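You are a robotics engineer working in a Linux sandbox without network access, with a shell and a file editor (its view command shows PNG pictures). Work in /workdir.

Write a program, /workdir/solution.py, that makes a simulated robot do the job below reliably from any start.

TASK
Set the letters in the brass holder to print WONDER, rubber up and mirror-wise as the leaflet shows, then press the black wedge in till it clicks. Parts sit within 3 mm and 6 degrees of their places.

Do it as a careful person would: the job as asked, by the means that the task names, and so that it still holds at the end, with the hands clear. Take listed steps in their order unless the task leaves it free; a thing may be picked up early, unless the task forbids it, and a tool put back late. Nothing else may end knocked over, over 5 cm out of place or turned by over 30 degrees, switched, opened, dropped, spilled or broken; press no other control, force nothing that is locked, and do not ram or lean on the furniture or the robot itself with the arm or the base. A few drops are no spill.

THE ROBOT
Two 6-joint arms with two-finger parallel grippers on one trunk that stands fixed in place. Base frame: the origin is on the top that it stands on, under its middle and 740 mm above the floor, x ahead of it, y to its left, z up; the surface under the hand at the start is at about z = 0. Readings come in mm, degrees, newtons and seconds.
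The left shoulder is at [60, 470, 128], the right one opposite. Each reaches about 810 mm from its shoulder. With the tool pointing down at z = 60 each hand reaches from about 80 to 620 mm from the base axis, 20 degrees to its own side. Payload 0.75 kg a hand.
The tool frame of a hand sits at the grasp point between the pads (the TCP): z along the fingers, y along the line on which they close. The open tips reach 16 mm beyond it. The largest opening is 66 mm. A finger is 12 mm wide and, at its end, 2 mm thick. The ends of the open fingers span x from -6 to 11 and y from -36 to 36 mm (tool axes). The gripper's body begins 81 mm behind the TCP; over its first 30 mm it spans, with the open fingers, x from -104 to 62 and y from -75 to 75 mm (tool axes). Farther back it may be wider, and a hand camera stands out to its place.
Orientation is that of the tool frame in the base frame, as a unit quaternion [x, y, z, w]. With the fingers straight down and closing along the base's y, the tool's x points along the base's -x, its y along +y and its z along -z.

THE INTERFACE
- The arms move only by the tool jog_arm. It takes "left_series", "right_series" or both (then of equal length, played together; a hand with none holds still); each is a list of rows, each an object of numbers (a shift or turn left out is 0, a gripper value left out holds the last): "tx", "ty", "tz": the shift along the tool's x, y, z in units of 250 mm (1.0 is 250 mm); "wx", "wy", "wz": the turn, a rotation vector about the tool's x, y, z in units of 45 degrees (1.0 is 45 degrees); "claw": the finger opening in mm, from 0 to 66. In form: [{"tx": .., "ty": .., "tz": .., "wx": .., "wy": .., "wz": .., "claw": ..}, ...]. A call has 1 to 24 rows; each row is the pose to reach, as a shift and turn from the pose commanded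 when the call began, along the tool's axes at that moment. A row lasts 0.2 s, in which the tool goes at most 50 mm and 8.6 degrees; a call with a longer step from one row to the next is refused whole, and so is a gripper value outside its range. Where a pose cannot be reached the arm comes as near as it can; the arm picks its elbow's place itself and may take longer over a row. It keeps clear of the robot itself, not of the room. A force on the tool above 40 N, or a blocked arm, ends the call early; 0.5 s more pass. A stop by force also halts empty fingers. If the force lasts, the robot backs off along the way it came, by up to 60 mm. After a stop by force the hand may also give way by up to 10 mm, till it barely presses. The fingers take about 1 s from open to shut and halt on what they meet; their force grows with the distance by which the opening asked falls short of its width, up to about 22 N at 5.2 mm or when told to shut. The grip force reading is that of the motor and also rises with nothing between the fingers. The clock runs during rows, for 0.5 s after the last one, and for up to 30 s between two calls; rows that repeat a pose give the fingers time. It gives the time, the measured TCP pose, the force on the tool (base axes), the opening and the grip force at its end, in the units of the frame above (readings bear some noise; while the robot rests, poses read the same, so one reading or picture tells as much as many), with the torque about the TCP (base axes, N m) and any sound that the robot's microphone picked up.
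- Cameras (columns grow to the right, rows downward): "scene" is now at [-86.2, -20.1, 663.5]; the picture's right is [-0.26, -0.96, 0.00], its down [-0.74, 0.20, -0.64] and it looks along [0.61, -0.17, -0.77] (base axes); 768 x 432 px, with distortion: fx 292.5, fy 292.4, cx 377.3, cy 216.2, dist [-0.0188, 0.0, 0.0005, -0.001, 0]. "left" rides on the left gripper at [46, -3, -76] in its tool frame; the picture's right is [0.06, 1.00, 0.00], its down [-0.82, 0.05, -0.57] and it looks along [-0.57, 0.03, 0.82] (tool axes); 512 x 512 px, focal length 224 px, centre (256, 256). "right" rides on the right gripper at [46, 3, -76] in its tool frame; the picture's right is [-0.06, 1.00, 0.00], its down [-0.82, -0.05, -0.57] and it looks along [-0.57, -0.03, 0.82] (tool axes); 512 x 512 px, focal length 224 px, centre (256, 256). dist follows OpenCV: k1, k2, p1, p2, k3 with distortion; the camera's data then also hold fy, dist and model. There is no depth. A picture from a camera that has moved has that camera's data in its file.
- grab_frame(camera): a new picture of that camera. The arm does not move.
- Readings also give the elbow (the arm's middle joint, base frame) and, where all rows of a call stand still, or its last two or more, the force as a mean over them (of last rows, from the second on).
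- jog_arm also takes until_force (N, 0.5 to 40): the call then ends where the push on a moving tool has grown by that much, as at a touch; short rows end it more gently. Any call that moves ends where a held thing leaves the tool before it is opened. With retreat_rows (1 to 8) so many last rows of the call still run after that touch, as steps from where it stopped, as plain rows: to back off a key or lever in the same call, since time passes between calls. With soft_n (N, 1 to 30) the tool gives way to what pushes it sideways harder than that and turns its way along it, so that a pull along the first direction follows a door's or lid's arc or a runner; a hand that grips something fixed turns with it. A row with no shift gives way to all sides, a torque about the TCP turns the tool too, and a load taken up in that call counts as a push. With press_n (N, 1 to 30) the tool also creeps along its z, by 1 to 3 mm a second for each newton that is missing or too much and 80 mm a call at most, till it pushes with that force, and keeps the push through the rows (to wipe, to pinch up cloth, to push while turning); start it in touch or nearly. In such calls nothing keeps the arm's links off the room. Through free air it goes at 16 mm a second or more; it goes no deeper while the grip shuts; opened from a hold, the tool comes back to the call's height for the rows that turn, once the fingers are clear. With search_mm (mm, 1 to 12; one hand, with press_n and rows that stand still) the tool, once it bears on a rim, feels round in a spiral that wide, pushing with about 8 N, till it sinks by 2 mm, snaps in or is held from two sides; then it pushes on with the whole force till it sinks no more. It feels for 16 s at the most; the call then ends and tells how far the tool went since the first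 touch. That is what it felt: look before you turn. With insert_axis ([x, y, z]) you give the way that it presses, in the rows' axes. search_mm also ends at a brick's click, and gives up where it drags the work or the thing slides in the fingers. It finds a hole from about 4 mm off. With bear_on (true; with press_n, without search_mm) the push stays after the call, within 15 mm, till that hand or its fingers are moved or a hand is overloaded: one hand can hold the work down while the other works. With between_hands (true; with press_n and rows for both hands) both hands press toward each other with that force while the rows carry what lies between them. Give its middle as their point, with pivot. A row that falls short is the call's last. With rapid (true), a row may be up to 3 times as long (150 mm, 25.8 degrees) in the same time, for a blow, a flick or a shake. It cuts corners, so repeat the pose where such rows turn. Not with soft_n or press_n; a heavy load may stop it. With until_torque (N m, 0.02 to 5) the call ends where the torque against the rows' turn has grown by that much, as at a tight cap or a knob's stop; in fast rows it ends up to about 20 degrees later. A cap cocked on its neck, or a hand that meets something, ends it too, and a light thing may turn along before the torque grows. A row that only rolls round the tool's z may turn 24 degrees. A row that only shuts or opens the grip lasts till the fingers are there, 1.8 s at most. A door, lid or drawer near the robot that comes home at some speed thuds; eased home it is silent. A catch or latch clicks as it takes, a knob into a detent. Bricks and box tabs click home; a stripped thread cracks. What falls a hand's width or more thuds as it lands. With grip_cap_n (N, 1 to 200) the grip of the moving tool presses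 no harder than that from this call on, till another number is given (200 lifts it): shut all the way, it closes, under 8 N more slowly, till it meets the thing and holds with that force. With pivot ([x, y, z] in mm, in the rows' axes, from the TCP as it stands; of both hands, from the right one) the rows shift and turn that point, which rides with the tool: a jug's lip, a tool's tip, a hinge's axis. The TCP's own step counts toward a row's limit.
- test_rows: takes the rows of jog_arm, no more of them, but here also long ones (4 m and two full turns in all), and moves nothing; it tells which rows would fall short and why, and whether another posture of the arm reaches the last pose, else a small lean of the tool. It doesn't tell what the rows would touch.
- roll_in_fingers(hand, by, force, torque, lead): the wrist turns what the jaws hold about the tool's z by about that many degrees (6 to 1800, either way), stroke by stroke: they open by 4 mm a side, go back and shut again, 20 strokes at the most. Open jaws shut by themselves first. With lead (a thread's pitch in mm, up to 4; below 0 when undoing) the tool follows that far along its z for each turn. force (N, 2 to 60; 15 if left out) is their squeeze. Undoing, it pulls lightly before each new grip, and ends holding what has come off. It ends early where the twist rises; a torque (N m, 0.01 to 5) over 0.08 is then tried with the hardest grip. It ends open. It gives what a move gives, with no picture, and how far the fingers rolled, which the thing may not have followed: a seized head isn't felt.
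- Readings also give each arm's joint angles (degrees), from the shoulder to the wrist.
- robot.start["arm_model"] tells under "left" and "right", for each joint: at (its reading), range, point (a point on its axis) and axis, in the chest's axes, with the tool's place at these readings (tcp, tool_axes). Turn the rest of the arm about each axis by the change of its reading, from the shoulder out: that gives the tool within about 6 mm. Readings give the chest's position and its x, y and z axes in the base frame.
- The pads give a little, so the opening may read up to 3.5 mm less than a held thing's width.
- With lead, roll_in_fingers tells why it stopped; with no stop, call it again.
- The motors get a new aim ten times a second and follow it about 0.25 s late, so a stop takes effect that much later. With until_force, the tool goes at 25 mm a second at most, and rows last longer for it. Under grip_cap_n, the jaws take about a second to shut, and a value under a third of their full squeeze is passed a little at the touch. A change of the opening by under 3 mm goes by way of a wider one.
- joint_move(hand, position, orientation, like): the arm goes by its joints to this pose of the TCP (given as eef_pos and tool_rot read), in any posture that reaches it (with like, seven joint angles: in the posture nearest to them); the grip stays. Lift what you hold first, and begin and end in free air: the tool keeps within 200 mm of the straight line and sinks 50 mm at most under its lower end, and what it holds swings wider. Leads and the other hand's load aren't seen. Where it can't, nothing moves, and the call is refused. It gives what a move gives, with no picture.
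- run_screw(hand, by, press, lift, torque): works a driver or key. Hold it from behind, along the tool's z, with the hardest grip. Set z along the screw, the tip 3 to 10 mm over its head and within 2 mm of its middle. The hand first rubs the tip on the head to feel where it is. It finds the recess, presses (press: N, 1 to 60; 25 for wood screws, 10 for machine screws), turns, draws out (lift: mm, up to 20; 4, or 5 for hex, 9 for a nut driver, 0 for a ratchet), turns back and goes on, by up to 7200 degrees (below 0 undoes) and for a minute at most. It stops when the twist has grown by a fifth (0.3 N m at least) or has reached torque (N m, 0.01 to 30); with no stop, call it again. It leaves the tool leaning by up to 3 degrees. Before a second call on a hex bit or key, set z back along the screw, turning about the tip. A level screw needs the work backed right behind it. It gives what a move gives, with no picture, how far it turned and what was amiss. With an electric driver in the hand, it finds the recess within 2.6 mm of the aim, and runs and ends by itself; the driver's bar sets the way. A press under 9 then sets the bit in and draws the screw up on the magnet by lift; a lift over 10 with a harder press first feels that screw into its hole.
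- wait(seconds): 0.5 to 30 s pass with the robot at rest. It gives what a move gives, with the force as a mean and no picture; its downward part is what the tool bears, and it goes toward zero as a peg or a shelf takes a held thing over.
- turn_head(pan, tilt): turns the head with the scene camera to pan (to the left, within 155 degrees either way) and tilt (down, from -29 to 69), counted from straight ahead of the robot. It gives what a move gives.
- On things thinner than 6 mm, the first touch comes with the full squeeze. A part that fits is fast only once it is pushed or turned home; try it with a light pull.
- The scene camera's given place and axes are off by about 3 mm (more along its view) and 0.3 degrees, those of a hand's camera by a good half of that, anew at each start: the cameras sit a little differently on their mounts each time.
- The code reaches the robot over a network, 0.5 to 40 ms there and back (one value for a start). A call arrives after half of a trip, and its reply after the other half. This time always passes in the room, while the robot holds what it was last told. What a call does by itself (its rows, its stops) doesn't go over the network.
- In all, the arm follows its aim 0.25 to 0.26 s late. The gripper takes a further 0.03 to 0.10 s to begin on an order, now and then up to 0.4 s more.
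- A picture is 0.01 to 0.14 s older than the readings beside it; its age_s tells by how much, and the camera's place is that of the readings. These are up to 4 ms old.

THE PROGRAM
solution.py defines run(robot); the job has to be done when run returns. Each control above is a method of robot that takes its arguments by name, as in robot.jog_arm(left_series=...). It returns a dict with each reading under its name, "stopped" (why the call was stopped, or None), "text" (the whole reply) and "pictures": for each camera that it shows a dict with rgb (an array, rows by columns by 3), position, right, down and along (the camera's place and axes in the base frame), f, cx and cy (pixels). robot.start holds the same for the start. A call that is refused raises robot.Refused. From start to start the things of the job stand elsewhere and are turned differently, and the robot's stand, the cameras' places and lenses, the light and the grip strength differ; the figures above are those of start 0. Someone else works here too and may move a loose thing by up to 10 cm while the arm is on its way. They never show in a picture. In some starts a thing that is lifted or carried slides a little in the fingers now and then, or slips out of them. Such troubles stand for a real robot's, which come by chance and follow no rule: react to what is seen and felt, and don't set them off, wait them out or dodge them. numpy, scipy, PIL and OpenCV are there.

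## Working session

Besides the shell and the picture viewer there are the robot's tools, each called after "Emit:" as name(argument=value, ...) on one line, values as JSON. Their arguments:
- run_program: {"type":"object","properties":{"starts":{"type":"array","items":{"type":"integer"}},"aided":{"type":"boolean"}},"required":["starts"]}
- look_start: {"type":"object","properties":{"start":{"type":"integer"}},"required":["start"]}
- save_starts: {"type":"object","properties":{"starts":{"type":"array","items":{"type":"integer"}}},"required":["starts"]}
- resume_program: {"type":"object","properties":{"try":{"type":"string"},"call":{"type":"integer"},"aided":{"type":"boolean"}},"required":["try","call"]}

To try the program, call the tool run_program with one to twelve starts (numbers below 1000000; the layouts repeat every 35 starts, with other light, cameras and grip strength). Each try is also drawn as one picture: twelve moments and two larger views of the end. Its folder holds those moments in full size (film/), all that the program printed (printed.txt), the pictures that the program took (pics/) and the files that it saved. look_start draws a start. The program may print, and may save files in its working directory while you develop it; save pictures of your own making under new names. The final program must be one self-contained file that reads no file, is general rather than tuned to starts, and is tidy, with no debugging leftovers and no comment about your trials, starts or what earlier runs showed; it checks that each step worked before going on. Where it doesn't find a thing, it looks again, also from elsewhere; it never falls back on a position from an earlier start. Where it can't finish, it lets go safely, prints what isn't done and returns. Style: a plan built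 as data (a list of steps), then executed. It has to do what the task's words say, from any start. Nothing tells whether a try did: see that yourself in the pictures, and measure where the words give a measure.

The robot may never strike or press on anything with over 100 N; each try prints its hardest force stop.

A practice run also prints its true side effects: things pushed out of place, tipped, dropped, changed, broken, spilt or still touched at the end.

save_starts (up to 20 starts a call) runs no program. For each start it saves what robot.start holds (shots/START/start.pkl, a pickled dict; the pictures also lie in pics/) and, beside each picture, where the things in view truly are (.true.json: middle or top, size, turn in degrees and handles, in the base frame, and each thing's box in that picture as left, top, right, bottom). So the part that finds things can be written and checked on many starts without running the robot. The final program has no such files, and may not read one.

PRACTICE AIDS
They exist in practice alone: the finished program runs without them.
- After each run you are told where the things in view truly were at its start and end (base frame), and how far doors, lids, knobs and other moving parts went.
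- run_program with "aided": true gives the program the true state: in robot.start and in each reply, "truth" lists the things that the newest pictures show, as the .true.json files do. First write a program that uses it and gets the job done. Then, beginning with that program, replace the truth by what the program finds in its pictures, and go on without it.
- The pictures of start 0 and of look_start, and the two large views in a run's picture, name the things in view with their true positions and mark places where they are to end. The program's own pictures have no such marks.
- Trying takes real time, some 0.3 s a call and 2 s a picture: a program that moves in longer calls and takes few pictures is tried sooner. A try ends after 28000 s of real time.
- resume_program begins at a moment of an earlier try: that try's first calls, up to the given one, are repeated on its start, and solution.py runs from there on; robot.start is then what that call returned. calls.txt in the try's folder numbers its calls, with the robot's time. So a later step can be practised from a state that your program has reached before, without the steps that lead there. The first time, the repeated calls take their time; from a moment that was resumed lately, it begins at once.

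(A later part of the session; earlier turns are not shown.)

Emit:
run_program(starts=[301,320,321,310,311,322], aided=true)

```text
start 301: the program ran to its end; ended at 476 s after 345 calls; force stops 0; side effects: none; picture: runs/062_start301/film.png
truly, at the start (base frame, mm): brass letter holder middle [462.0, -23.0, 12.0], turned 95.0 degrees; letter r stamp middle [264.0, -278.0, 16.0], turned -94.0 degrees; letter e stamp middle [490.0, -301.0, 16.0], turned -116.0 degrees; letter d stamp middle [398.0, 39.0, 16.0], turned -89.0 degrees; letter n stamp middle [152.0, -208.0, 16.0], turned -143.0 degrees; letter o stamp middle [345.0, -501.0, 16.0], turned -31.0 degrees; letter w stamp middle [438.0, -175.0, 16.0], turned -113.0 degrees; locking wedge middle [96.0, -46.0, 14.0], turned 91.0 degrees; letter a stamp middle [268.0, -20.0, 16.0], turned -90.0 degrees; letter s stamp middle [338.0, -410.0, 16.0], turned -90.0 degrees; brass finial middle [413.0, 220.0, 15.0], turned -90.0 degrees; brass finial middle [413.0, 270.0, 15.0], turned -90.0 degrees; leaflet middle [622.0, -185.0, 133.0], turned -89.0 degrees; shrine roof middle [298.0, 320.0, 22.0], turned -90.0 degrees; shrine column middle [423.0, 335.0, 69.0], turned -90.0 degrees; column stand middle [423.0, 365.0, 10.0], turned -90.0 degrees
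truly, at the end (base frame, mm): brass letter holder middle [458.0, -27.0, 12.0], turned 95.0 degrees; letter r stamp middle [463.0, -86.0, 27.0], turned 95.0 degrees; letter e stamp middle [462.0, -70.0, 27.0], turned 95.0 degrees; letter d stamp middle [460.0, -54.0, 27.0], turned 95.0 degrees; letter n stamp middle [459.0, -35.0, 27.0], turned 95.0 degrees; letter o stamp middle [457.0, -14.0, 27.0], turned 95.0 degrees; letter w stamp middle [455.0, 10.0, 27.0], turned 95.0 degrees; locking wedge middle [453.0, 32.0, 25.0], turned -85.0 degrees; shrine column middle [423.0, 395.0, 69.0], turned -90.0 degrees; shrine column middle [423.0, 335.0, 69.0], turned -90.0 degrees; letter s stamp middle [338.0, -410.0, 16.0], turned -90.0 degrees; column stand middle [423.0, 365.0, 10.0], turned -90.0 degrees; shrine plinth middle [318.0, 545.0, 10.0], turned -90.0 degrees; leaflet middle [626.0, 545.0, 133.0], turned -90.0 degrees; shrine roof middle [298.0, 320.0, 22.0], turned -90.0 degrees; brass finial middle [413.0, 270.0, 15.0], turned -90.0 degrees
Trying to press the wedge in till it clicks: no hand gets at the wedge.
WONDER is set and the wedge has clicked.
calls 345 clock 475.6 cpu 15

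start 320: the program ran to its end; ended at 544 s after 450 calls; force stops 0; side effects: none; picture: runs/062_start320/film.png
truly, at the start (base frame, mm): brass letter holder middle [223.0, 115.0, 12.0], turned -83.0 degrees; letter r stamp middle [434.0, -168.0, 16.0], turned -56.0 degrees; letter e stamp middle [298.0, -27.0, 16.0], turned 71.0 degrees; letter d stamp middle [337.0, -178.0, 16.0], turned -19.0 degrees; letter n stamp middle [197.0, -427.0, 16.0], turned 129.0 degrees; letter o stamp middle [137.0, -186.0, 16.0], turned 55.0 degrees; letter w stamp middle [424.0, -9.0, 16.0], turned -138.0 degrees; locking wedge middle [306.0, -83.0, 14.0], turned -116.0 degrees; brass finial middle [363.0, 220.0, 15.0], turned -90.0 degrees; brass finial middle [363.0, 270.0, 15.0], turned -90.0 degrees; shrine column middle [373.0, 335.0, 69.0], turned -90.0 degrees; letter a stamp middle [218.0, -20.0, 16.0], turned -90.0 degrees; letter s stamp middle [288.0, -410.0, 16.0], turned -90.0 degrees; leaflet middle [573.0, -193.0, 133.0], turned -92.0 degrees; shrine roof middle [248.0, 320.0, 22.0], turned -90.0 degrees; shrine column middle [373.0, 395.0, 69.0], turned -90.0 degrees
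truly, at the end (base frame, mm): brass letter holder middle [223.0, 119.0, 12.0], turned -83.0 degrees; letter r stamp middle [216.0, 177.0, 27.0], turned -83.0 degrees; letter e stamp middle [218.0, 162.0, 27.0], turned -83.0 degrees; letter d stamp middle [220.0, 145.0, 27.0], turned -83.0 degrees; letter n stamp middle [222.0, 127.0, 27.0], turned -83.0 degrees; letter o stamp middle [225.0, 106.0, 27.0], turned -83.0 degrees; letter w stamp middle [228.0, 81.0, 27.0], turned -83.0 degrees; locking wedge middle [231.0, 60.0, 25.0], turned 97.0 degrees; shrine column middle [373.0, 395.0, 69.0], turned -90.0 degrees; shrine column middle [373.0, 335.0, 69.0], turned -90.0 degrees; leaflet middle [576.0, 545.0, 133.0], turned -90.0 degrees; column stand middle [373.0, 365.0, 10.0], turned -90.0 degrees; letter s stamp middle [288.0, -410.0, 16.0], turned -90.0 degrees; shrine plinth middle [268.0, 545.0, 10.0], turned -90.0 degrees; brass finial middle [363.0, 270.0, 15.0], turned -90.0 degrees; shrine roof middle [248.0, 320.0, 22.0], turned -90.0 degrees
Trying to press the wedge in till it clicks: the wedge does not click.
WONDER is set and the wedge has clicked.
calls 450 clock 543.9 cpu 17

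start 321: the program ran to its end; ended at 359 s after 327 calls; force stops 0; side effects: none; picture: runs/062_start321/film.png
truly, at the start (base frame, mm): brass letter holder middle [197.0, -231.0, 12.0], turned -4.0 degrees; letter r stamp middle [190.0, -409.0, 16.0], turned 79.0 degrees; letter e stamp middle [399.0, -200.0, 16.0], turned 141.0 degrees; letter d stamp middle [290.0, -136.0, 16.0], turned -93.0 degrees; letter n stamp middle [305.0, -218.0, 16.0], turned 131.0 degrees; letter o stamp middle [414.0, -158.0, 16.0], turned -70.0 degrees; letter w stamp middle [351.0, -115.0, 16.0], turned 156.0 degrees; locking wedge middle [352.0, -217.0, 14.0], turned 78.0 degrees; shrine column middle [423.0, 395.0, 69.0], turned -90.0 degrees; shrine column middle [423.0, 335.0, 69.0], turned -90.0 degrees; shrine plinth middle [318.0, 545.0, 10.0], turned -90.0 degrees; column stand middle [423.0, 365.0, 10.0], turned -90.0 degrees; leaflet middle [626.0, 545.0, 133.0], turned -90.0 degrees; shrine roof middle [298.0, 320.0, 22.0], turned -90.0 degrees; brass finial middle [413.0, 270.0, 15.0], turned -90.0 degrees; letter s stamp middle [338.0, -410.0, 16.0], turned -90.0 degrees
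truly, at the end (base frame, mm): brass letter holder middle [196.0, -231.0, 12.0], turned -4.0 degrees; letter r stamp middle [138.0, -227.0, 27.0], turned -4.0 degrees; letter e stamp middle [154.0, -227.0, 27.0], turned -4.0 degrees; letter d stamp middle [170.0, -229.0, 27.0], turned -4.0 degrees; letter n stamp middle [189.0, -230.0, 27.0], turned -4.0 degrees; letter o stamp middle [209.0, -232.0, 27.0], turned 176.0 degrees; letter w stamp middle [234.0, -233.0, 27.0], turned -4.0 degrees; locking wedge middle [256.0, -235.0, 25.0], turned 176.0 degrees; shrine column middle [423.0, 395.0, 69.0], turned -90.0 degrees; shrine column middle [423.0, 335.0, 69.0], turned -90.0 degrees; shrine plinth middle [318.0, 545.0, 10.0], turned -90.0 degrees; column stand middle [423.0, 365.0, 10.0], turned -90.0 degrees; letter s stamp middle [338.0, -410.0, 16.0], turned -90.0 degrees; leaflet middle [626.0, 545.0, 133.0], turned -90.0 degrees; shrine roof middle [298.0, 320.0, 22.0], turned -90.0 degrees; brass finial middle [413.0, 270.0, 15.0], turned -90.0 degrees
WONDER is set and the wedge has clicked.
calls 327 clock 359.0 cpu 13

start 310: the program ran to its end; ended at 425 s after 310 calls; force stops 0; side effects: none; picture: runs/062_start310/film.png
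truly, at the start (base frame, mm): brass letter holder middle [284.0, -306.0, 12.0], turned -2.0 degrees; letter r stamp middle [235.0, -175.0, 16.0], turned 180.0 degrees; letter e stamp middle [392.0, 87.0, 16.0], turned 75.0 degrees; letter d stamp middle [268.0, 82.0, 16.0], turned 15.0 degrees; letter n stamp middle [309.0, -45.0, 16.0], turned 111.0 degrees; letter o stamp middle [209.0, -361.0, 16.0], turned -165.0 degrees; letter w stamp middle [322.0, -160.0, 16.0], turned 143.0 degrees; locking wedge middle [273.0, -107.0, 14.0], turned 156.0 degrees; shrine column middle [423.0, 395.0, 69.0], turned -90.0 degrees; shrine column middle [423.0, 335.0, 69.0], turned -90.0 degrees; shrine plinth middle [318.0, 545.0, 10.0], turned -90.0 degrees; column stand middle [423.0, 365.0, 10.0], turned -90.0 degrees; leaflet middle [626.0, 545.0, 133.0], turned -90.0 degrees; shrine roof middle [298.0, 320.0, 22.0], turned -90.0 degrees; brass finial middle [413.0, 270.0, 15.0], turned -90.0 degrees; brass finial middle [413.0, 220.0, 15.0], turned -90.0 degrees
truly, at the end (base frame, mm): brass letter holder middle [283.0, -306.0, 12.0], turned -2.0 degrees; letter r stamp middle [224.0, -304.0, 27.0], turned -2.0 degrees; letter e stamp middle [240.0, -305.0, 27.0], turned -2.0 degrees; letter d stamp middle [256.0, -306.0, 27.0], turned -2.0 degrees; letter n stamp middle [275.0, -305.0, 27.0], turned -2.0 degrees; letter o stamp middle [296.0, -306.0, 27.0], turned 178.0 degrees; letter w stamp middle [320.0, -307.0, 27.0], turned -2.0 degrees; locking wedge middle [342.0, -308.0, 25.0], turned 179.0 degrees; shrine column middle [423.0, 395.0, 69.0], turned -90.0 degrees; shrine column middle [423.0, 335.0, 69.0], turned -90.0 degrees; letter s stamp middle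 [338.0, -410.0, 16.0], turned -90.0 degrees; shrine plinth middle [318.0, 545.0, 10.0], turned -90.0 degrees; column stand middle [423.0, 365.0, 10.0], turned -90.0 degrees; leaflet middle [626.0, 545.0, 133.0], turned -90.0 degrees; shrine roof middle [298.0, 320.0, 22.0], turned -90.0 degrees; brass finial middle [413.0, 270.0, 15.0], turned -90.0 degrees
WONDER is set and the wedge has clicked.
calls 310 clock 425.0 cpu 13

start 311: the program ran to its end; ended at 811 s after 700 calls; force stops 0; side effects: none; picture: runs/062_start311/film.png
truly, at the start (base frame, mm): brass letter holder middle [88.0, -231.0, 12.0], turned -128.0 degrees; letter r stamp middle [344.0, -112.0, 16.0], turned -125.0 degrees; letter e stamp middle [138.0, -119.0, 16.0], turned -51.0 degrees; letter d stamp middle [205.0, -238.0, 16.0], turned 123.0 degrees; letter n stamp middle [280.0, -346.0, 16.0], turned 64.0 degrees; letter o stamp middle [363.0, -288.0, 16.0], turned 5.0 degrees; letter w stamp middle [372.0, -60.0, 16.0], turned 67.0 degrees; locking wedge middle [70.0, -354.0, 14.0], turned 115.0 degrees; shrine column middle [323.0, 395.0, 69.0], turned -90.0 degrees; leaflet middle [527.0, 545.0, 133.0], turned -90.0 degrees; shrine column middle [323.0, 335.0, 69.0], turned -90.0 degrees; column stand middle [323.0, 365.0, 10.0], turned -90.0 degrees; letter s stamp middle [238.0, -410.0, 16.0], turned -90.0 degrees; plum paint tub middle [578.0, -495.0, 23.0], turned -105.0 degrees; shrine plinth middle [218.0, 545.0, 10.0], turned -90.0 degrees; brass finial middle [313.0, 270.0, 15.0], turned -90.0 degrees
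truly, at the end (base frame, mm): brass letter holder middle [176.0, -144.0, 12.0], turned -125.0 degrees; letter r stamp middle [211.0, -95.0, 27.0], turned -125.0 degrees; letter e stamp middle [297.0, -108.0, 8.0], turned 100.0 degrees; letter d stamp middle [242.0, -133.0, 11.0], turned -61.0 degrees; letter n stamp middle [267.0, -164.0, 11.0], turned -101.0 degrees; letter o stamp middle [292.0, -211.0, 11.0], turned 135.0 degrees; letter w stamp middle [381.0, -353.0, 14.0], turned -63.0 degrees; locking wedge middle [281.0, -89.0, 14.0], turned -19.0 degrees; shrine column middle [323.0, 395.0, 69.0], turned -90.0 degrees; leaflet middle [527.0, 545.0, 133.0], turned -90.0 degrees; shrine column middle [323.0, 335.0, 69.0], turned -90.0 degrees; column stand middle [323.0, 365.0, 10.0], turned -90.0 degrees; letter s stamp middle [238.0, -410.0, 16.0], turned -90.0 degrees; plum paint tub middle [578.0, -495.0, 23.0], turned -105.0 degrees; shrine plinth middle [218.0, 545.0, 10.0], turned -90.0 degrees; brass finial middle [313.0, 270.0, 15.0], turned -90.0 degrees
Trying to press the wedge in till it clicks: the wedge is no longer there.
Trying to press the wedge in till it clicks: the wedge has come loose.
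Trying to press the wedge in till it clicks: the fingers do not get round the wedge.
Trying to press the wedge in till it clicks: the holder is not where it was.
Trying to press the wedge in till it clicks: the wedge is not where it was.
Trying to press the wedge in till it clicks: the holder is not where it was.
Trying to press the wedge in till it clicks: the holder is not where it was.
Trying to press the wedge in till it clicks: the fingers do not close on the wedge.
Trying to press the wedge in till it clicks: the holder is not where it was.
Trying to press the wedge in till it clicks: the wedge is no longer there.
Trying to press the wedge in till it clicks: the holder is not where it was.
Trying to press the wedge in till it clicks: the holder is not where it was.
Not done: press the wedge in till it clicks; take the hands away.
calls 700 clock 811.0 cpu 90

start 322: the program ran to its end; ended at 444 s after 289 calls; force stops 0; side effects: none; picture: runs/062_start322/film.png
truly, at the start (base frame, mm): brass letter holder middle [278.0, 67.0, 12.0], turned -1.0 degrees; letter r stamp middle [280.0, -288.0, 16.0], turned 171.0 degrees; letter e stamp middle [24.0, -203.0, 16.0], turned 109.0 degrees; letter d stamp middle [307.0, -140.0, 16.0], turned -80.0 degrees; letter n stamp middle [262.0, -10.0, 16.0], turned -118.0 degrees; letter o stamp middle [257.0, -139.0, 16.0], turned 133.0 degrees; letter w stamp middle [181.0, -74.0, 16.0], turned 51.0 degrees; locking wedge middle [348.0, -133.0, 14.0], turned -179.0 degrees; brass finial middle [313.0, 220.0, 15.0], turned -90.0 degrees; letter a stamp middle [168.0, -20.0, 16.0], turned -90.0 degrees; brass finial middle [313.0, 270.0, 15.0], turned -90.0 degrees; shrine column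 middle [323.0, 335.0, 69.0], turned -90.0 degrees; leaflet middle [505.0, -176.0, 133.0], turned -98.0 degrees; moss paint tub middle [578.0, 105.0, 23.0], turned -90.0 degrees; indigo paint tub middle [598.0, 175.0, 23.0], turned -72.0 degrees; shrine column middle [323.0, 395.0, 69.0], turned -90.0 degrees
truly, at the end (base frame, mm): brass letter holder middle [278.0, 64.0, 12.0], turned 1.0 degrees; letter r stamp middle [219.0, 64.0, 27.0], turned 1.0 degrees; letter e stamp middle [235.0, 64.0, 27.0], turned 1.0 degrees; letter d stamp middle [251.0, 64.0, 27.0], turned 1.0 degrees; letter n stamp middle [270.0, 64.0, 27.0], turned -179.0 degrees; letter o stamp middle [291.0, 65.0, 27.0], turned -179.0 degrees; letter w stamp middle [315.0, 65.0, 27.0], turned 1.0 degrees; locking wedge middle [337.0, 66.0, 25.0], turned -179.0 degrees; shrine column middle [323.0, 395.0, 69.0], turned -90.0 degrees; leaflet middle [526.0, 545.0, 133.0], turned -90.0 degrees; shrine column middle [323.0, 335.0, 69.0], turned -90.0 degrees; column stand middle [323.0, 365.0, 10.0], turned -90.0 degrees; letter s stamp middle [238.0, -410.0, 16.0], turned -90.0 degrees; plum paint tub middle [578.0, -495.0, 23.0], turned -105.0 degrees; shrine plinth middle [218.0, 545.0, 10.0], turned -90.0 degrees; brass finial middle [313.0, 270.0, 15.0], turned -90.0 degrees
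Trying to set the N: the N has left the fingers.
WONDER is set and the wedge has clicked.
calls 289 clock 443.5 cpu 15
```

```bash
cd /workdir; for d in runs/062_start*; do echo "== $d"; grep "RELEASE\|OPENED\|!!\|STOP" $d/res.txt | sed 's/\] \[[^]]*\] TRUE . dxyz/] T/; s/ yaw.*tilt [0-9]* F/ F/' | cut -c1-130; grep check_row $d/res.txt | sed 's/.*slack/slack/' | cut -c1-60 | tr '\n' ';'; echo; done
```

```text
== runs/062_start301
 38    53   RELEASE R foot 11.0 tilt 1 prev tilt None piece [ 2.3 -0.1 10. ] T [ 1.4 -0.  11. ] F [0.5, 0.7, 5.5]
 40    55   OPENED  R foot 11.0 tilt 0 prev tilt None piece [ 3.   0.1 10.2] T [ 1.4 -0.  11. ] F [0.9, 0.6, -0.8]
 71   103   RELEASE E foot 11.0 tilt 1 prev tilt 0 piece [2.  0.7 9.3] T [ 1.9 -0.4 11. ] F [1.6, 0.8, 5.6]
 73   105   OPENED  E foot 11.0 tilt 0 prev tilt 0 piece [1.4 1.4 9.8] T [ 1.9  0.6 11. ] F [-2.2, -2.2, 0.1]
135   216   RELEASE D foot 12.0 tilt 1 prev tilt 0 piece [ 2.   1.3 11. ] T [ 1.5 -0.3 12. ] F [-1.1, -2.4, 8.5]
137   217   OPENED  D foot 11.0 tilt 0 prev tilt 0 piece [ 2.1  1.1 11.4] T [ 1.5 -0.3 11. ] F [-0.6, 0.9, 0.1]
169   266   RELEASE N foot 11.0 tilt 4 prev tilt 0 piece [ 2.6  1.6 10. ] T [ 1.8  0.4 11. ] F [0.8, 1.3, 4.3]
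171   268   OPENED  N foot 11.0 tilt 0 prev tilt 0 piece [ 1.  -1.5  9.2] T [ 0.8  0.5 11. ] F [-0.4, 0.4, 2.7]
208   332   RELEASE O foot 11.0 tilt 1 prev tilt 0 piece [1.5 1.1 9.7] T [ 1.1 -0.2 11. ] F [-7.1, -5.3, 6.5]
210   334   OPENED  O foot 11.0 tilt 0 prev tilt 0 piece [ 2.1  2.5 10. ] T [ 2.1 -0.3 11. ] F [-1.0, -0.3, -0.7]
240   385   RELEASE W foot 12.0 tilt 1 prev tilt 0 piece [ 1.3  1.  10.9] T [-0.1 -0.2 12. ] F [1.3, 2.5, 6.7]
242   388   OPENED  W foot 11.0 tilt 0 prev tilt 0 piece [ 1.2  0.4 11.3] T [-0.1 -0.2 11. ] F [-0.4, 0.1, 0.4]
301   404   !! pick no hand gets at the wedge
slack 1.0 TRUE R dxyz [ 1.4 -0.  11. ] yaw 0 tilt 0;slack 2.0 TRUE E dxyz [ 1.9  0.6 11. ] yaw 0 tilt 0;slack 0.5 TRUE D dxyz [ 1.5 -0.3 11. ] yaw 0 tilt 0;slack 0.5 TRUE N dxyz [ 0.8  0.5 11. ] yaw 1 tilt 0;slack 1.0 TRUE O dxyz [ 2.1 -0.3 11. ] yaw 0 tilt 0;slack 0.0 TRUE W dxyz [-0.1 -0.2 11. ] yaw 0 tilt 0;slack 0.0 TRUE wedge dxyz [ 0.5 -0.2 11. ] yaw 0 tilt 0;
== runs/062_start310
 74    95   RELEASE R foot 11.0 tilt 5 prev tilt None piece [-2.  -0.9  9.3] T [ 1.5  1.  11. ] F [-3.2, -4.5, 5.3]
 76    96   OPENED  R foot 11.0 tilt 0 prev tilt None piece [-0.6  0.9  9.8] T [ 1.6  0.  11. ] F [-0.5, -0.2, 1.0]
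139   205   RELEASE E foot 11.0 tilt 5 prev tilt 13 piece [ 2.3 -1.1  9.1] T [ 3.   0.6 11. ] F [0.7, -1.3, 7.6]
141   206   OPENED  E foot 11.0 tilt 0 prev tilt 0 piece [ 2.5 -1.5  9. ] T [ 3.  -0.4 11. ] F [0.4, -0.8, 9.7]
171   248   RELEASE D foot 11.0 tilt 3 prev tilt 0 piece [-0.5 -0.2 11.1] T [ 0.6  0.1 11. ] F [-3.6, -1.2, 12.2]
173   249   OPENED  D foot 11.0 tilt 0 prev tilt 0 piece [ 1.2 -1.3 11.6] T [ 0.6  0.1 11. ] F [-1.4, -2.9, 9.1]
202   293   RELEASE N foot 11.0 tilt 1 prev tilt 0 piece [0.1 0.7 8.4] T [ 1.7  0.8 11. ] F [-0.6, -2.9, 7.5]
204   294   OPENED  N foot 11.0 tilt 0 prev tilt 0 piece [-0.4  1.2  7. ] T [ 1.7  0.8 11. ] F [1.4, 0.5, -0.2]
246   332   RELEASE O foot 11.0 tilt 1 prev tilt 0 piece [0.3 0.2 9. ] T [ 1.1  0.5 11. ] F [-5.1, -3.4, 9.9]
248   333   OPENED  O foot 11.0 tilt 0 prev tilt 0 piece [ 1.3 -2.2  9.3] T [ 1.1  0.5 11. ] F [-4.6, -3.5, 8.1]
275   375   RELEASE W foot 11.0 tilt 1 prev tilt 1 piece [-0.9  0.2  8.4] T [-1.2  0.3 11. ] F [1.6, -0.1, 4.9]
277   376   OPENED  W foot 11.0 tilt 0 prev tilt 0 piece [-2.2 -0.8  6.6] T [-0.2  0.3 11. ] F [1.4, 0.8, 0.9]
slack 2.5 TRUE R dxyz [ 1.6  0.  11. ] yaw 0 tilt 0;slack 2.0 TRUE E dxyz [ 3.  -0.4 11. ] yaw 0 tilt 0;slack 0.0 TRUE D dxyz [ 0.6  0.1 11. ] yaw 1 tilt 0;slack 2.5 TRUE N dxyz [ 1.7  0.8 11. ] yaw 0 tilt 0;slack 1.5 TRUE O dxyz [ 1.1  0.5 11. ] yaw 0 tilt 0;slack 0.0 TRUE W dxyz [-0.2  0.3 11. ] yaw 0 tilt 0;slack 0.0 TRUE wedge dxyz [ 0.3  0.1 11. ] yaw 1 tilt 0;
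== runs/062_start311
 38    45   RELEASE R foot 11.0 tilt 1 prev tilt None piece [-2.5  0.5 10.4] T [ 0.8 -0.7 11. ] F [0.7, 1.1, 6.6]
 40    46   OPENED  R foot 11.0 tilt 0 prev tilt None piece [-2.3  0.6 10.1] T [ 0.2  0.  11. ] F [1.3, 1.0, 0.6]
 67    80   RELEASE E foot 11.0 tilt 1 prev tilt 1 piece [-3.   0.4 10.1] T [ 0.3 -0.4 11. ] F [0.7, -1.2, 11.2]
 69    82   OPENED  E foot 11.0 tilt 0 prev tilt 0 piece [-3.5  1.7  9.4] T [ 0.3 -0.4 11. ] F [1.6, -0.6, 7.9]
 98   124   RELEASE D foot 11.0 tilt 1 prev tilt 0 piece [-0.7  1.1 10.4] T [ 1.8  0.9 11. ] F [0.8, -0.6, 10.5]
100   125   OPENED  D foot 11.0 tilt 0 prev tilt 0 piece [-0.4  1.3  9.9] T [ 1.   0.3 11. ] F [0.6, 2.0, 1.3]
127   169   RELEASE N foot 11.0 tilt 0 prev tilt 0 piece [-1.4  0.5 10.7] T [-0.1  0.2 11. ] F [-0.7, -0.5, 6.5]
129   170   OPENED  N foot 11.0 tilt 0 prev tilt 0 piece [-0.9  0.6 10.3] T [-0.1  0.2 11. ] F [0.8, 1.2, 1.8]
156   209   RELEASE O foot 11.0 tilt 0 prev tilt 0 piece [-1.7 -1.9 10.8] T [-0.1 -0.1 11. ] F [0.6, 0.2, 8.8]
158   210   OPENED  O foot 11.0 tilt 0 prev tilt 0 piece [-2.3  0.9 10.7] T [ 0.7  0.5 11. ] F [2.9, -0.9, 10.3]
184   253   RELEASE W foot 11.0 tilt 0 prev tilt 0 piece [-2.4 -2.  11.2] T [-0.2 -0.3 11. ] F [-0.5, 0.5, 7.1]
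186   254   OPENED  W foot 11.0 tilt 0 prev tilt 0 piece [-2.  -3.6 11.5] T [ 0.6  0.3 11. ] F [-0.4, 2.3, 3.7]
327   360   !! pick the wedge is no longer there
596   608   !! pick the fingers do not get round the wedge
599   613   !! pick the holder is not where it was
617   646   !! pick the wedge is not where it was
619   650   !! pick the holder is not where it was
624   660   !! pick the holder is not where it was
666   746   !! pick the fingers do not close on the wedge
669   751   !! pick the holder is not where it was
687   783   !! pick the wedge is no longer there
693   796   !! pick the holder is not where it was
699   807   !! pick the holder is not where it was
slack 0.0 TRUE R dxyz [ 0.2  0.  11. ] yaw 1 tilt 0;slack 0.5 TRUE E dxyz [ 0.3 -0.4 11. ] yaw 0 tilt 0;slack 1.0 TRUE D dxyz [ 1.   0.3 11. ] yaw 0 tilt 0;slack 0.0 TRUE N dxyz [-0.1  0.2 11. ] yaw 0 tilt 0;slack 0.0 TRUE O dxyz [ 0.7  0.5 11. ] yaw 1 tilt 0;slack 0.0 TRUE W dxyz [ 0.6  0.3 11. ] yaw 1 tilt 0;
== runs/062_start320
 64    95   RELEASE R foot 11.0 tilt 1 prev tilt None piece [ 0.6 -1.6  9.4] T [ 0.1 -0.9 11. ] F [-0.9, 0.6, 9.8]
 66    96   OPENED  R foot 11.0 tilt 0 prev tilt None piece [ 0.3 -1.7  8. ] T [ 1.2 -0.  11. ] F [0.8, -2.1, 0.0]
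 94   140   RELEASE E foot 11.0 tilt 1 prev tilt 0 piece [ 0.6 -1.2  9.5] T [ 0.6 -0.8 11. ] F [-0.9, 0.1, 6.5]
 96   141   OPENED  E foot 11.0 tilt 0 prev tilt 0 piece [ 0.7 -1.1  9.4] T [ 1.6 -1.  11. ] F [0.1, 0.8, -0.1]
134   192   RELEASE D foot 13.0 tilt 3 prev tilt 3 piece [ 0.4  0.6 11.9] T [-0.6  0.3 13. ] F [-0.1, -0.1, 0.6]
136   193   OPENED  D foot 11.0 tilt 0 prev tilt 0 piece [-0.4 -1.9  9.8] T [ 1.4  0.1 11. ] F [-1.2, -2.2, 0.0]
261   292   RELEASE N foot 11.0 tilt 0 prev tilt 0 piece [ 1.  -1.4  8.4] T [-0.3 -0.  11. ] F [-0.1, 0.4, 8.3]
263   293   OPENED  N foot 11.0 tilt 0 prev tilt 0 piece [ 0.2 -1.4  7.8] T [-0.4 -1.  11. ] F [0.2, -2.0, 0.5]
293   338   RELEASE O foot 11.0 tilt 1 prev tilt 1 piece [1.4 0.9 8.9] T [-0.7  0.5 11. ] F [0.0, -0.3, 2.3]
295   339   OPENED  O foot 11.0 tilt 0 prev tilt 0 piece [0.7 0.6 8.7] T [ 0.2  0.4 11. ] F [0.2, 1.0, -0.4]
326   383   RELEASE W foot 11.0 tilt 0 prev tilt 0 piece [-1.2 -1.1 10.3] T [-0.9  0.6 11. ] F [0.8, 1.4, 6.3]
328   385   OPENED  W foot 11.0 tilt 0 prev tilt 0 piece [-1.2 -1.  10.5] T [ 0.1  0.5 11. ] F [-0.9, -0.6, -0.1]
404   480   !! insert the wedge does not click
slack 1.0 TRUE R dxyz [ 1.2 -0.  11. ] yaw 1 tilt 0;slack 1.0 TRUE E dxyz [ 1.6 -1.  11. ] yaw 1 tilt 0;slack 3.0 TRUE D dxyz [ 1.4  0.1 11. ] yaw 1 tilt 0;slack 0.5 TRUE N dxyz [-0.4 -1.  11. ] yaw 0 tilt 0;slack 2.0 TRUE O dxyz [ 0.2  0.4 11. ] yaw 0 tilt 0;slack 0.0 TRUE W dxyz [ 0.1  0.5 11. ] yaw 0 tilt 0;slack 0.0 TRUE wedge dxyz [ 0.8  0.8 11. ] yaw 0 tilt 0;
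== runs/062_start321
133    81   RELEASE R foot 11.0 tilt 5 prev tilt None piece [-0.9 -0.8 11.9] T [ 0.4  0.9 11. ] F [0.0, -0.8, 5.9]
135    82   OPENED  R foot 11.0 tilt 0 prev tilt None piece [-1.3 -0.1 11.7] T [-0.5 -0.1 11. ] F [-0.1, 1.5, 0.9]
163   126   RELEASE E foot 11.0 tilt 4 prev tilt 2 piece [ 4.2 -1.7  8.9] T [ 2.9  1.2 11. ] F [-1.0, -7.5, 16.0]
165   127   OPENED  E foot 11.0 tilt 3 prev tilt 3 piece [ 4.4 -1.3  8.7] T [ 2.9  0.2 11. ] F [-2.0, -9.0, 18.4]
196   167   RELEASE D foot 11.0 tilt 3 prev tilt 5 piece [ 1.9 -2.   9.2] T [ 2.5  0.3 11. ] F [0.1, -4.0, 12.1]
198   168   OPENED  D foot 11.0 tilt 0 prev tilt 0 piece [ 2.1 -2.5  9.4] T [ 2.5  0.3 11. ] F [-0.9, -3.5, 9.9]
227   212   RELEASE N foot 11.0 tilt 2 prev tilt 0 piece [-0.7 -1.6  9. ] T [ 0.7  0.5 11. ] F [-1.4, -6.6, 4.4]
229   213   OPENED  N foot 11.0 tilt 0 prev tilt 0 piece [-0.7 -0.5  9.1] T [ 0.7  0.5 11. ] F [-0.8, -0.8, -0.5]
262   263   RELEASE O foot 11.0 tilt 1 prev tilt 0 piece [-0.8 -0.6  8.6] T [ 2.1  0.  11. ] F [0.4, -0.3, 6.3]
264   264   OPENED  O foot 11.0 tilt 0 prev tilt 0 piece [-0.8  0.1  8.1] T [ 1.1 -0.  11. ] F [0.9, 1.5, 0.9]
294   308   RELEASE W foot 11.0 tilt 1 prev tilt 0 piece [-1.1 -1.   9.7] T [ 0.8  0.7 11. ] F [-2.4, -2.6, 7.4]
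296   310   OPENED  W foot 11.0 tilt 0 prev tilt 0 piece [-1.7 -1.7  7.6] T [ 0.8  0.7 11. ] F [-1.5, -0.5, 0.4]
slack 0.0 TRUE R dxyz [-0.5 -0.1 11. ] yaw 0 tilt 0;slack 2.0 TRUE E dxyz [ 2.9  0.2 11. ] yaw -1 tilt 0;slack 2.0 TRUE D dxyz [ 2.5  0.3 11. ] yaw -1 tilt 0;slack 1.0 TRUE N dxyz [ 0.7  0.5 11. ] yaw 0 tilt 0;slack 1.5 TRUE O dxyz [ 1.1 -0.  11. ] yaw 0 tilt 0;slack 0.0 TRUE W dxyz [ 0.8  0.7 11. ] yaw 0 tilt 0;slack 0.0 TRUE wedge dxyz [ 1.4  0.2 11. ] yaw 0 tilt 0;
== runs/062_start322
 48    68   RELEASE R foot 11.0 tilt 1 prev tilt None piece [-2.   0.4  9.4] T [ 1.6  0.  11. ] F [-0.5, 1.2, 7.6]
 50    69   OPENED  R foot 11.0 tilt 0 prev tilt None piece [-2.3  1.9  8.7] T [ 1.6  1.  11. ] F [-0.6, -0.9, 0.6]
 84   126   RELEASE E foot 11.0 tilt 1 prev tilt 0 piece [ 2.  -0.4 11.6] T [ 1.  1. 11.] F [-1.8, -6.0, 7.6]
 86   127   OPENED  E foot 11.0 tilt 0 prev tilt 0 piece [ 2.2 -0.2  9.9] T [ 1.  1. 11.] F [-0.7, -4.5, 3.1]
114   169   RELEASE D foot 12.0 tilt 0 prev tilt 0 piece [-0.4  0.4  9.2] T [ 0.6  0.5 12. ] F [-0.1, 2.4, 6.5]
116   170   OPENED  D foot 11.0 tilt 0 prev tilt 0 piece [-0.6  3.   9.5] T [ 0.6  0.5 11. ] F [1.8, 3.5, 3.1]
131   202   !! pick the N has left the fingers
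164   250   RELEASE N foot 11.0 tilt 1 prev tilt 0 piece [ 0.4  0.  10.3] T [ 0.7 -0.9 11. ] F [-0.6, -0.4, 5.1]
166   252   OPENED  N foot 11.0 tilt 0 prev tilt 0 piece [ 0.9 -1.  10.1] T [ 0.7 -0.9 11. ] F [0.7, -1.5, -0.5]
195   293   RELEASE O foot 11.0 tilt 11 prev tilt 2 piece [-0.2  1.8  9.6] T [ 1.1 -0.2 11. ] F [-1.5, 0.5, 6.2]
197   295   OPENED  O foot 11.0 tilt 0 prev tilt 0 piece [-0.7  1.9  9.4] T [ 5.1 -0.3 11. ] F [-0.2, 0.8, -0.1]
226   338   RELEASE W foot 11.0 tilt 0 prev tilt 0 piece [ 1.2 -0.9 10.2] T [-0.2  0.4 11. ] F [-3.8, 5.6, 6.1]
228   340   OPENED  W foot 11.0 tilt 0 prev tilt 0 piece [ 1.3 -1.3 10.2] T [-0.2  0.4 11. ] F [0.3, -1.4, -0.5]
slack 2.0 TRUE R dxyz [ 1.6  1.  11. ] yaw 0 tilt 0;slack 1.0 TRUE E dxyz [ 1.  1. 11.] yaw 0 tilt 0;slack 1.0 TRUE D dxyz [ 0.6  0.5 11. ] yaw -1 tilt 0;slack 0.5 TRUE N dxyz [ 0.7 -0.9 11. ] yaw -1 tilt 0;slack 5.5 TRUE O dxyz [ 5.1 -0.3 11. ] yaw 0 tilt 0;slack 0.5 TRUE W dxyz [-0.2  0.4 11. ] yaw 0 tilt 0;slack 0.0 TRUE wedge dxyz [ 0.3  1.  11. ] yaw 0 tilt 0;
```

```bash
cd /workdir && awk '$1>=186' runs/062_start311/res.txt | grep -v " fit " | cut -c1-190 | head -130
```

```text
186   254   OPENED  W foot 11.0 tilt 0 prev tilt 0 piece [-2.  -3.6 11.5] [0.1 0.2 0.3] TRUE W dxyz [ 0.6  0.3 11. ] yaw 1 tilt 0 F [-0.4, 2.3, 3.7]
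190   264  sight_holder -> [  75.1 -231.6   -0.5] [  -0.   -0. -130.] 
190   264  check_row -> slack 0.0 TRUE W dxyz [ 0.6  0.3 11. ] yaw 1 tilt 0
190   264  pick wedge
195   275   study -> A(162,-19,-93) S(230,-406,87) strangers [(192, 223)] off [0. 0. 0. 0. 0. 0.]
198   283   study -> A(162,-19,-93) S(230,-406,87) strangers [(176, 226)] off [0. 0. 0. 0. 0. 0.]
201   288   survey -> A(162,-19,-93) S(230,-406,87) strangers [(176, 226), (307, 203), (36, -305)] H [  89.6 -234.     0. ] [  -0.    -0.  -127.6]
201   288   search_holder wedge
204   294    sight_holder -> [  75.1 -231.3   -0.9] [   0.   -0. -130.] 
204   294   search_holder -> TRUE in holder [108.   61.5  14. ] tilt 0
207   300   survey -> A(162,-19,-93) S(230,-406,87) strangers [(176, 226), (306, 203), (36, -305)] H [  89.6 -234.     0. ] [  -0.    -0.  -127.6]
210   306   study -> A(162,-19,-93) S(230,-406,87) strangers [(176, 226), (306, 203)] off [ 0.3  0.7  0.7 -2.3  0.7  0.1]
216   318   study -> A(162,-19,-93) S(230,-406,87) strangers [(180, 228)] off [0. 0. 0. 0. 0. 0.]
220   326   survey -> A(162,-19,-93) S(230,-406,87) strangers [(180, 228), (306, 203), (36, -305)] H [  89.6 -234.     0. ] [  -0.    -0.  -127.6]
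223   331   study -> A(162,-19,-93) S(230,-406,87) strangers [(180, 228), (306, 203)] off [ 0.3  0.7  0.7 -2.3  0.7  0.1]
228   344   study -> A(162,-19,-93) S(230,-406,87) strangers [(306, 203), (284, 213), (184, 227)] off [0. 0. 0. 0. 0. 0.]
230   346   study -> A(162,-19,-93) S(230,-406,87) strangers [(189, 225)] off [0. 0. 0. 0. 0. 0.]
236   357   study -> A(162,-19,-93) S(230,-406,87) wedge(56,-349,113) strangers [(189, 225)] off [ 0.3  0.7  0.7 -2.3  0.7  0.1]
327   360   study -> A(162,-19,-93) S(230,-406,87) strangers [(189, 225)] off [ 0.3  0.7  0.7 -2.3  0.7  0.1]
327   360   !! pick the wedge is no longer there
327   360  recover 
331   366  survey -> A(162,-19,-93) S(230,-406,87) strangers [(189, 225), (306, 203), (36, -305)] H [  89.6 -234.     0. ] [  -0.    -0.  -127.6]
331   366  pick wedge
333   371   sight_holder -> [  74.7 -231.3   -0.7] [   0.    -0.  -129.9] 
338   383   study -> A(162,-19,-93) S(230,-406,87) strangers [(181, 227)] off [0. 0. 0. 0. 0. 0.]
342   389   survey -> A(162,-19,-93) S(230,-406,87) strangers [(181, 227), (306, 203), (36, -305)] H [  89.6 -234.     0. ] [  -0.    -0.  -127.7]
342   389   search_holder wedge
345   395    sight_holder -> [  74.9 -231.7   -1.1] [   0.     0.  -130.1] 
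345   395   search_holder -> TRUE in holder [108.   61.5  14. ] tilt 0
348   401   survey -> A(162,-19,-93) S(230,-406,87) strangers [(181, 227), (306, 203), (36, -305)] H [  89.6 -234.     0. ] [  -0.    -0.  -127.6]
350   406   study -> A(162,-19,-93) S(230,-406,87) wedge(55,-352,111) strangers [(181, 227), (306, 203)] off [ 0.3  0.7  0.7 -2.3  0.7  0.1]
434   409   study -> A(162,-19,-93) S(230,-406,87) wedge(55,-353,111) strangers [(181, 227), (306, 203)] off [ 0.3  0.7  0.7 -2.3  0.7  0.1]
434   409   sight_piece -> [  54.8 -351.4   -3.2] [ -0.   -0.  112.4] true [  70. -354.    0.] [  0.   0. 115.]
439   411   sight_piece -> [  56.9 -353.7   -3.9] [ -0.   -0.  112.9] true [  70. -354.    0.] [  0.   0. 115.]
442   416   take -> wedge True w 24.8
443   416  pick -> wedge right w 24.8 direct 0 hold [ 5.1 -2.7 30.9] pitch 22
443   416  put_down wedge
458   420     SLID [-0.9 -1.1 -0.7] [-2.1  2.1 -0.4] {}
461   424     push piece [-295.6   70.8    0.5] [  -0.6    0.4 -120.5] F [-2.5 -0.5  0.2] w 24.8
462   425     push piece [-295.7   71.    -0.9] [  -0.7    0.2 -120.2] F [-3.2  0.6  0.7] w 24.8
463   426     push piece [-296.4   70.7   -3.3] [  -0.1    0.1 -120.3] F [4.8 1.  2. ] w 24.8
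464   427     push piece [-296.6   70.7   -3.4] [  -0.6    0.5 -120.2] F [-3.4  0.2  7.3] w 24.8
467   432  put_down -> A(162,-19,-93) S(230,-406,87) wedge(290,-90,112) strangers [(181, 227), (306, 203)]
467   432  pick wedge
469   434   study -> A(162,-19,-93) S(230,-406,87) wedge(290,-90,112) strangers [(181, 227), (306, 203)] off [ 0.3  0.7  0.7 -2.3  0.7  0.1]
469   434   view_wedge -> lean 0 [290.9 -90.7   0. ] [ -0.   -0.  112.3] [[295.0, -90.0, 14.0], 0, 114.0]
496   441   study -> A(162,-19,-93) S(230,-406,87) wedge(289,-92,113) strangers [(181, 227), (306, 203)] off [ 0.3  0.7  0.7 -2.3  0.7  0.1]
496   441   sight_piece -> [289.9 -92.4  -5.9] [ -0.   0. 113.] true [295. -90.   0.] [  0.   0. 114.]
498   443   sight_piece -> [290.  -91.1  -4.2] [ -0.    0.  112.6] true [295. -90.   0.] [  0.   0. 114.]
501   448   take -> wedge True w 20.8
502   448  pick -> wedge right w 20.8 direct 1 hold [-3.7 -0.  32.4] pitch -23
505   448  insert wedge cost 0.2 slack 0 entry 0
513   461   sight_holder -> piece [ 1.4 12.  60.7] [  -0.5   -0.1 -177.7] TRUE wedge dxyz [ 2.8 13.8 60. ] yaw 3 tilt 2
516   465   sight_holder -> piece [-0.2  3.6 30.9] [ -0.2  -7.7 179.6] TRUE wedge dxyz [ 1.   4.8 29. ] yaw 0 tilt 5
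518   468     push piece [-0.4  3.2 22.2] [  -0.4    7.5 -179.8] F [-0.1  1.7 14.1] w 20.8
519   469     push piece [-0.5 -2.1 22.5] [ -0.   -8.3 179.7] F [ 0.9  1.  -0.3] w 20.8
520   470     push piece [-1.5 -2.  19.3] [  0.1  -6.1 179.8] F [-0.6  1.3  1.5] w 20.8
521   472     push piece [-1.  -1.5 13.2] [ -1.1  -0.7 180. ] F [-2.7 -0.2  2.8] w 20.8
522   473     push piece [-0.9 -1.6 12.2] [ -0.4   0.3 179.8] F [-2.4  2.6 14. ] w 20.8
523   473     push piece [-1.1 -1.7 12.2] [  0.3   0.9 179.9] F [ 0.5  2.5 14.4] w 20.8
524   474     push piece [-1.1 -1.7 12.1] [  -0.3   -0.9 -179.9] F [ 4.9  4.5 19.1] w 20.8
525   475   HEARD snap [2.3, -7.5, 26.4] [0.1, 0.9, 0.2]
525   475     push piece [-1.1 -1.7 12. ] [  0.    0.8 180. ] F [ 4.3  6.6 26.4] w 20.8
528   478   HEARD pop [-1.9, 0.5, 2.2] [-0.7, 0.1, 0.8]
529   480  recover 
529   480  pick wedge
535   496   study -> A(162,-19,-93) S(230,-406,87) strangers [(306, 203), (284, 212), (185, 227)] off [0. 0. 0. 0. 0. 0.]
537   499   study -> A(162,-19,-93) S(230,-406,87) strangers [(188, 225)] off [0. 0. 0. 0. 0. 0.]
541   506   survey -> A(162,-19,-93) S(230,-406,87) strangers [(188, 225), (90, -271), (306, 203), (61, -308)] H [  79.3 -232.8   -1.9] [   0.     0.  -129.9]
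541   506   search_holder wedge
544   511    sight_holder -> [  75.4 -233.    -0.4] [   0.     0.  -128.9] 
547   520    sight_holder -> [  78.1 -236.    -4.1] [   0.     0.  -128.7] 
547   520    grab wedge at [62.6  0.5 30. ] TRUE in holder [60.   0.1 26. ] tilt 0
555   534     sight_holder -> [  79.3 -232.7   -1.1] [   0.     0.  -128.8] 
561   544     take -> wedge True w 20.8
561   544     put_down wedge
565   557        SLID [-3.2 -0.4 -0.8] [-0.7 -7.   0.7] {}
568   561        settle left 5.8 of 2.0 after 3
569   564        push piece [-305.3   73.9   13. ] [ 0.3  1.2 29.9] F [ 0.8 -0.8 20.5] w 20.8
572   568     put_down -> A(162,-19,-93) S(230,-406,87) wedge(290,-90,-99) strangers [(188, 225), (306, 203)]
572   568   search_holder -> TRUE in holder [-125.9   59.5   70. ] tilt 5
575   574   survey -> A(162,-19,-93) S(230,-406,87) strangers [(188, 225), (290, -90), (384, -355), (292, -213), (310, -79), (256, -150), (300, -100), (262, -188), (307, 204), (127, -218)] H
577   576   study -> A(162,-19,-93) S(230,-406,87) strangers [(188, 225), (290, -90), (292, -213), (310, -79), (256, -150), (300, -100), (262, -188), (307, 204), (127, -218), (378, -348)] of
579   579   study -> A(162,-19,-93) S(230,-406,87) strangers [(188, 225), (290, -90), (310, -79), (300, -100), (307, 204), (127, -218), (378, -348), (284, -208), (254, -153)] off [ 0.2  0.3 
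581   582   study -> A(162,-19,-93) S(230,-406,87) wedge(298,-78,78) strangers [(188, 225), (307, 204), (127, -218), (378, -348), (284, -208), (259, -161), (240, -129), (188, -66)] off [ 0.2
583   587   study -> S(230,-406,87) A(160,-13,-91) wedge(283,-89,80,L90) strangers [(188, 225), (307, 204), (127, -218), (378, -348), (284, -208), (259, -161), (240, -129), (188, -66)] off [
585   589   study -> S(230,-406,87) A(160,-13,-91) wedge(292,-80,79,L180) strangers [(188, 225), (307, 204), (127, -218), (378, -348), (284, -208), (259, -161), (240, -129), (188, -66)] off 
587   592   study -> S(230,-406,87) A(160,-13,-91) wedge(280,-87,80,L90) strangers [(188, 225), (307, 204), (127, -218), (378, -348), (284, -208), (259, -161), (240, -129), (188, -66)] off [
587   592   view_wedge -> lean 90 [281.  -87.1  11. ] [73.5 62.2 62.2] [[298.0, -87.0, 29.0], 0, 82.0]
589   599   study -> S(230,-406,87) A(160,-13,-91) wedge(280,-87,80,L90) strangers [(188, 225), (307, 204), (127, -218), (378, -348), (284, -208), (259, -161), (240, -129), (188, -66)] off [
589   599   sight_piece -> [281.  -87.1  11. ] [73.5 62.2 62.2] true [298. -87.  15.] [ 0.  0. 82.]
592   603   sight_piece -> [281.  -87.1  11. ] [73.5 62.2 62.2] true [281. -90.   0.] [  0.   0. -18.]
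596   608     settle left 11.9 of 1.3 after 4
596   608   !! pick the fingers do not get round the wedge
596   608  recover 
597   610  pick wedge
599   613   !! pick the holder is not where it was
599   613  recover 
603   621  survey -> S(230,-406,87) A(160,-13,-91) wedge(280,-87,80,L90) strangers [(188, 225), (240, -129), (188, -66), (384, -355), (292, -212), (256, -150), (257, -187), (306, 203), (126,
603   621  pick wedge
605   626   sight_holder -> [ 165.1 -143.1    1.2] [   0.     0.  -127.5] 
607   629   study -> S(230,-406,87) A(160,-16,-91) strangers [(188, 225), (384, -355), (292, -212), (257, -187), (306, 203), (283, -114), (260, -167), (259, -126)] off [ 0.2  0.4  0.4 -2.   
609   633   study -> S(230,-406,87) A(160,-16,-91) wedge(259,-99,104,L90) strangers [(188, 225), (384, -355), (292, -212), (257, -187), (306, 203), (260, -167), (235, -129)] off [ 0.2  0.4  
611   635   study -> S(230,-406,87) A(160,-16,-91) wedge(275,-97,108,L180) strangers [(188, 225), (384, -355), (292, -212), (257, -187), (306, 203), (260, -167), (235, -129)] off [ 0.2  0.4 
613   638   study -> S(230,-406,87) A(160,-16,-91) strangers [(188, 225), (384, -355), (292, -212), (257, -187), (306, 203), (260, -167), (235, -129), (286, -110)] off [ 0.2  0.4  0.4 -2.   
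615   641   study -> S(230,-406,87) A(160,-16,-91) wedge(274,-98,109,L180) strangers [(188, 225), (384, -355), (292, -212), (257, -187), (306, 203), (260, -167), (236, -131)] off [ 0.2  0.4 
615   641   view_wedge -> lean 180 [274. -99.  28.] [104.1 146.8   0. ] [[281.0, -89.0, 14.0], 104, -19.0]
617   646   study -> S(230,-406,87) wedge(274,-98,109,L180) A(160,-11,-93) strangers [(188, 225), (384, -355), (306, 203), (238, -129), (258, -161), (283, -210)] off [ 0.2  0.4  0.4 -2.   1.
617   646   !! pick the wedge is not where it was
617   646  recover 
617   646  pick wedge
619   650   !! pick the holder is not where it was
619   650  recover 
622   656  survey -> S(230,-406,87) A(160,-11,-93) strangers [(188, 225), (238, -129), (384, -355), (292, -212), (296, -111), (256, -150), (262, -188), (276, -90), (306, 203), (127, -218), (
622   656  pick wedge
624   660   !! pick the holder is not where it was
624   660  recover 
627   666  survey -> S(230,-406,87) A(160,-11,-93) strangers [(188, 225), (238, -129), (384, -355), (292, -212), (296, -111), (256, -150), (263, -189), (275, -90), (306, 203), (127, -218), (
627   666  pick wedge
630   672   sight_holder -> [ 164.5 -144.8   -0.1] [  -0.    -0.  -127.5] 
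632   676   study -> S(230,-406,87) A(160,-11,-93) strangers [(188, 225), (384, -355), (292, -212), (256, -150), (263, -189), (306, 203), (162, -44), (236, -135), (285, -111)] off [ 0.3  0.5
634   680   study -> S(230,-406,87) A(159,-18,-92) wedge(162,-26,41,L90) strangers [(188, 225), (384, -355), (292, -212), (256, -150), (263, -189), (306, 203), (236, -135), (285, -111)] off 
636   682   study -> S(230,-406,87) A(160,-15,-91) strangers [(188, 225), (384, -355), (292, -212), (256, -150), (263, -189), (306, 203), (236, -135), (287, -107)] off [ 0.3  0.5  0.5 -1.9  
638   688   study -> S(230,-406,87) A(160,-15,-91) wedge(272,-78,111,L180) strangers [(188, 225), (384, -355), (292, -212), (256, -150), (263, -189), (306, 203), (236, -135), (288, -106)] of
640   692   study -> S(230,-406,87) A(160,-15,-91) strangers [(188, 225), (384, -355), (292, -212), (256, -150), (263, -189), (306, 203), (236, -135)] off [ 0.3  0.5  0.5 -1.9  1.4 -0.6]
642   694   study -> S(230,-406,87) A(160,-15,-91) wedge(292,-89,3,L90) strangers [(188, 225), (384, -355), (306, 203), (257, -163), (237, -130)] off [ 0.3  0.5  0.5 -1.9  1.4 -0.6]
642   694   view_wedge -> lean 90 [292.4 -89.    7. ] [ 122.4   10.  -122.4] [[281.0, -89.0, 14.0], 104, -19.0]
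644   702   study -> S(230,-406,87) A(160,-15,-91) wedge(274,-107,4,L90) strangers [(188, 225), (384, -355), (306, 203), (257, -163), (237, -130), (278, -212)] off [ 0.3  0.5  0.5 -1.9  1.4 
644   702  pick -> None right w 41.9 direct 0 hold None
644   702  pick wedge
```

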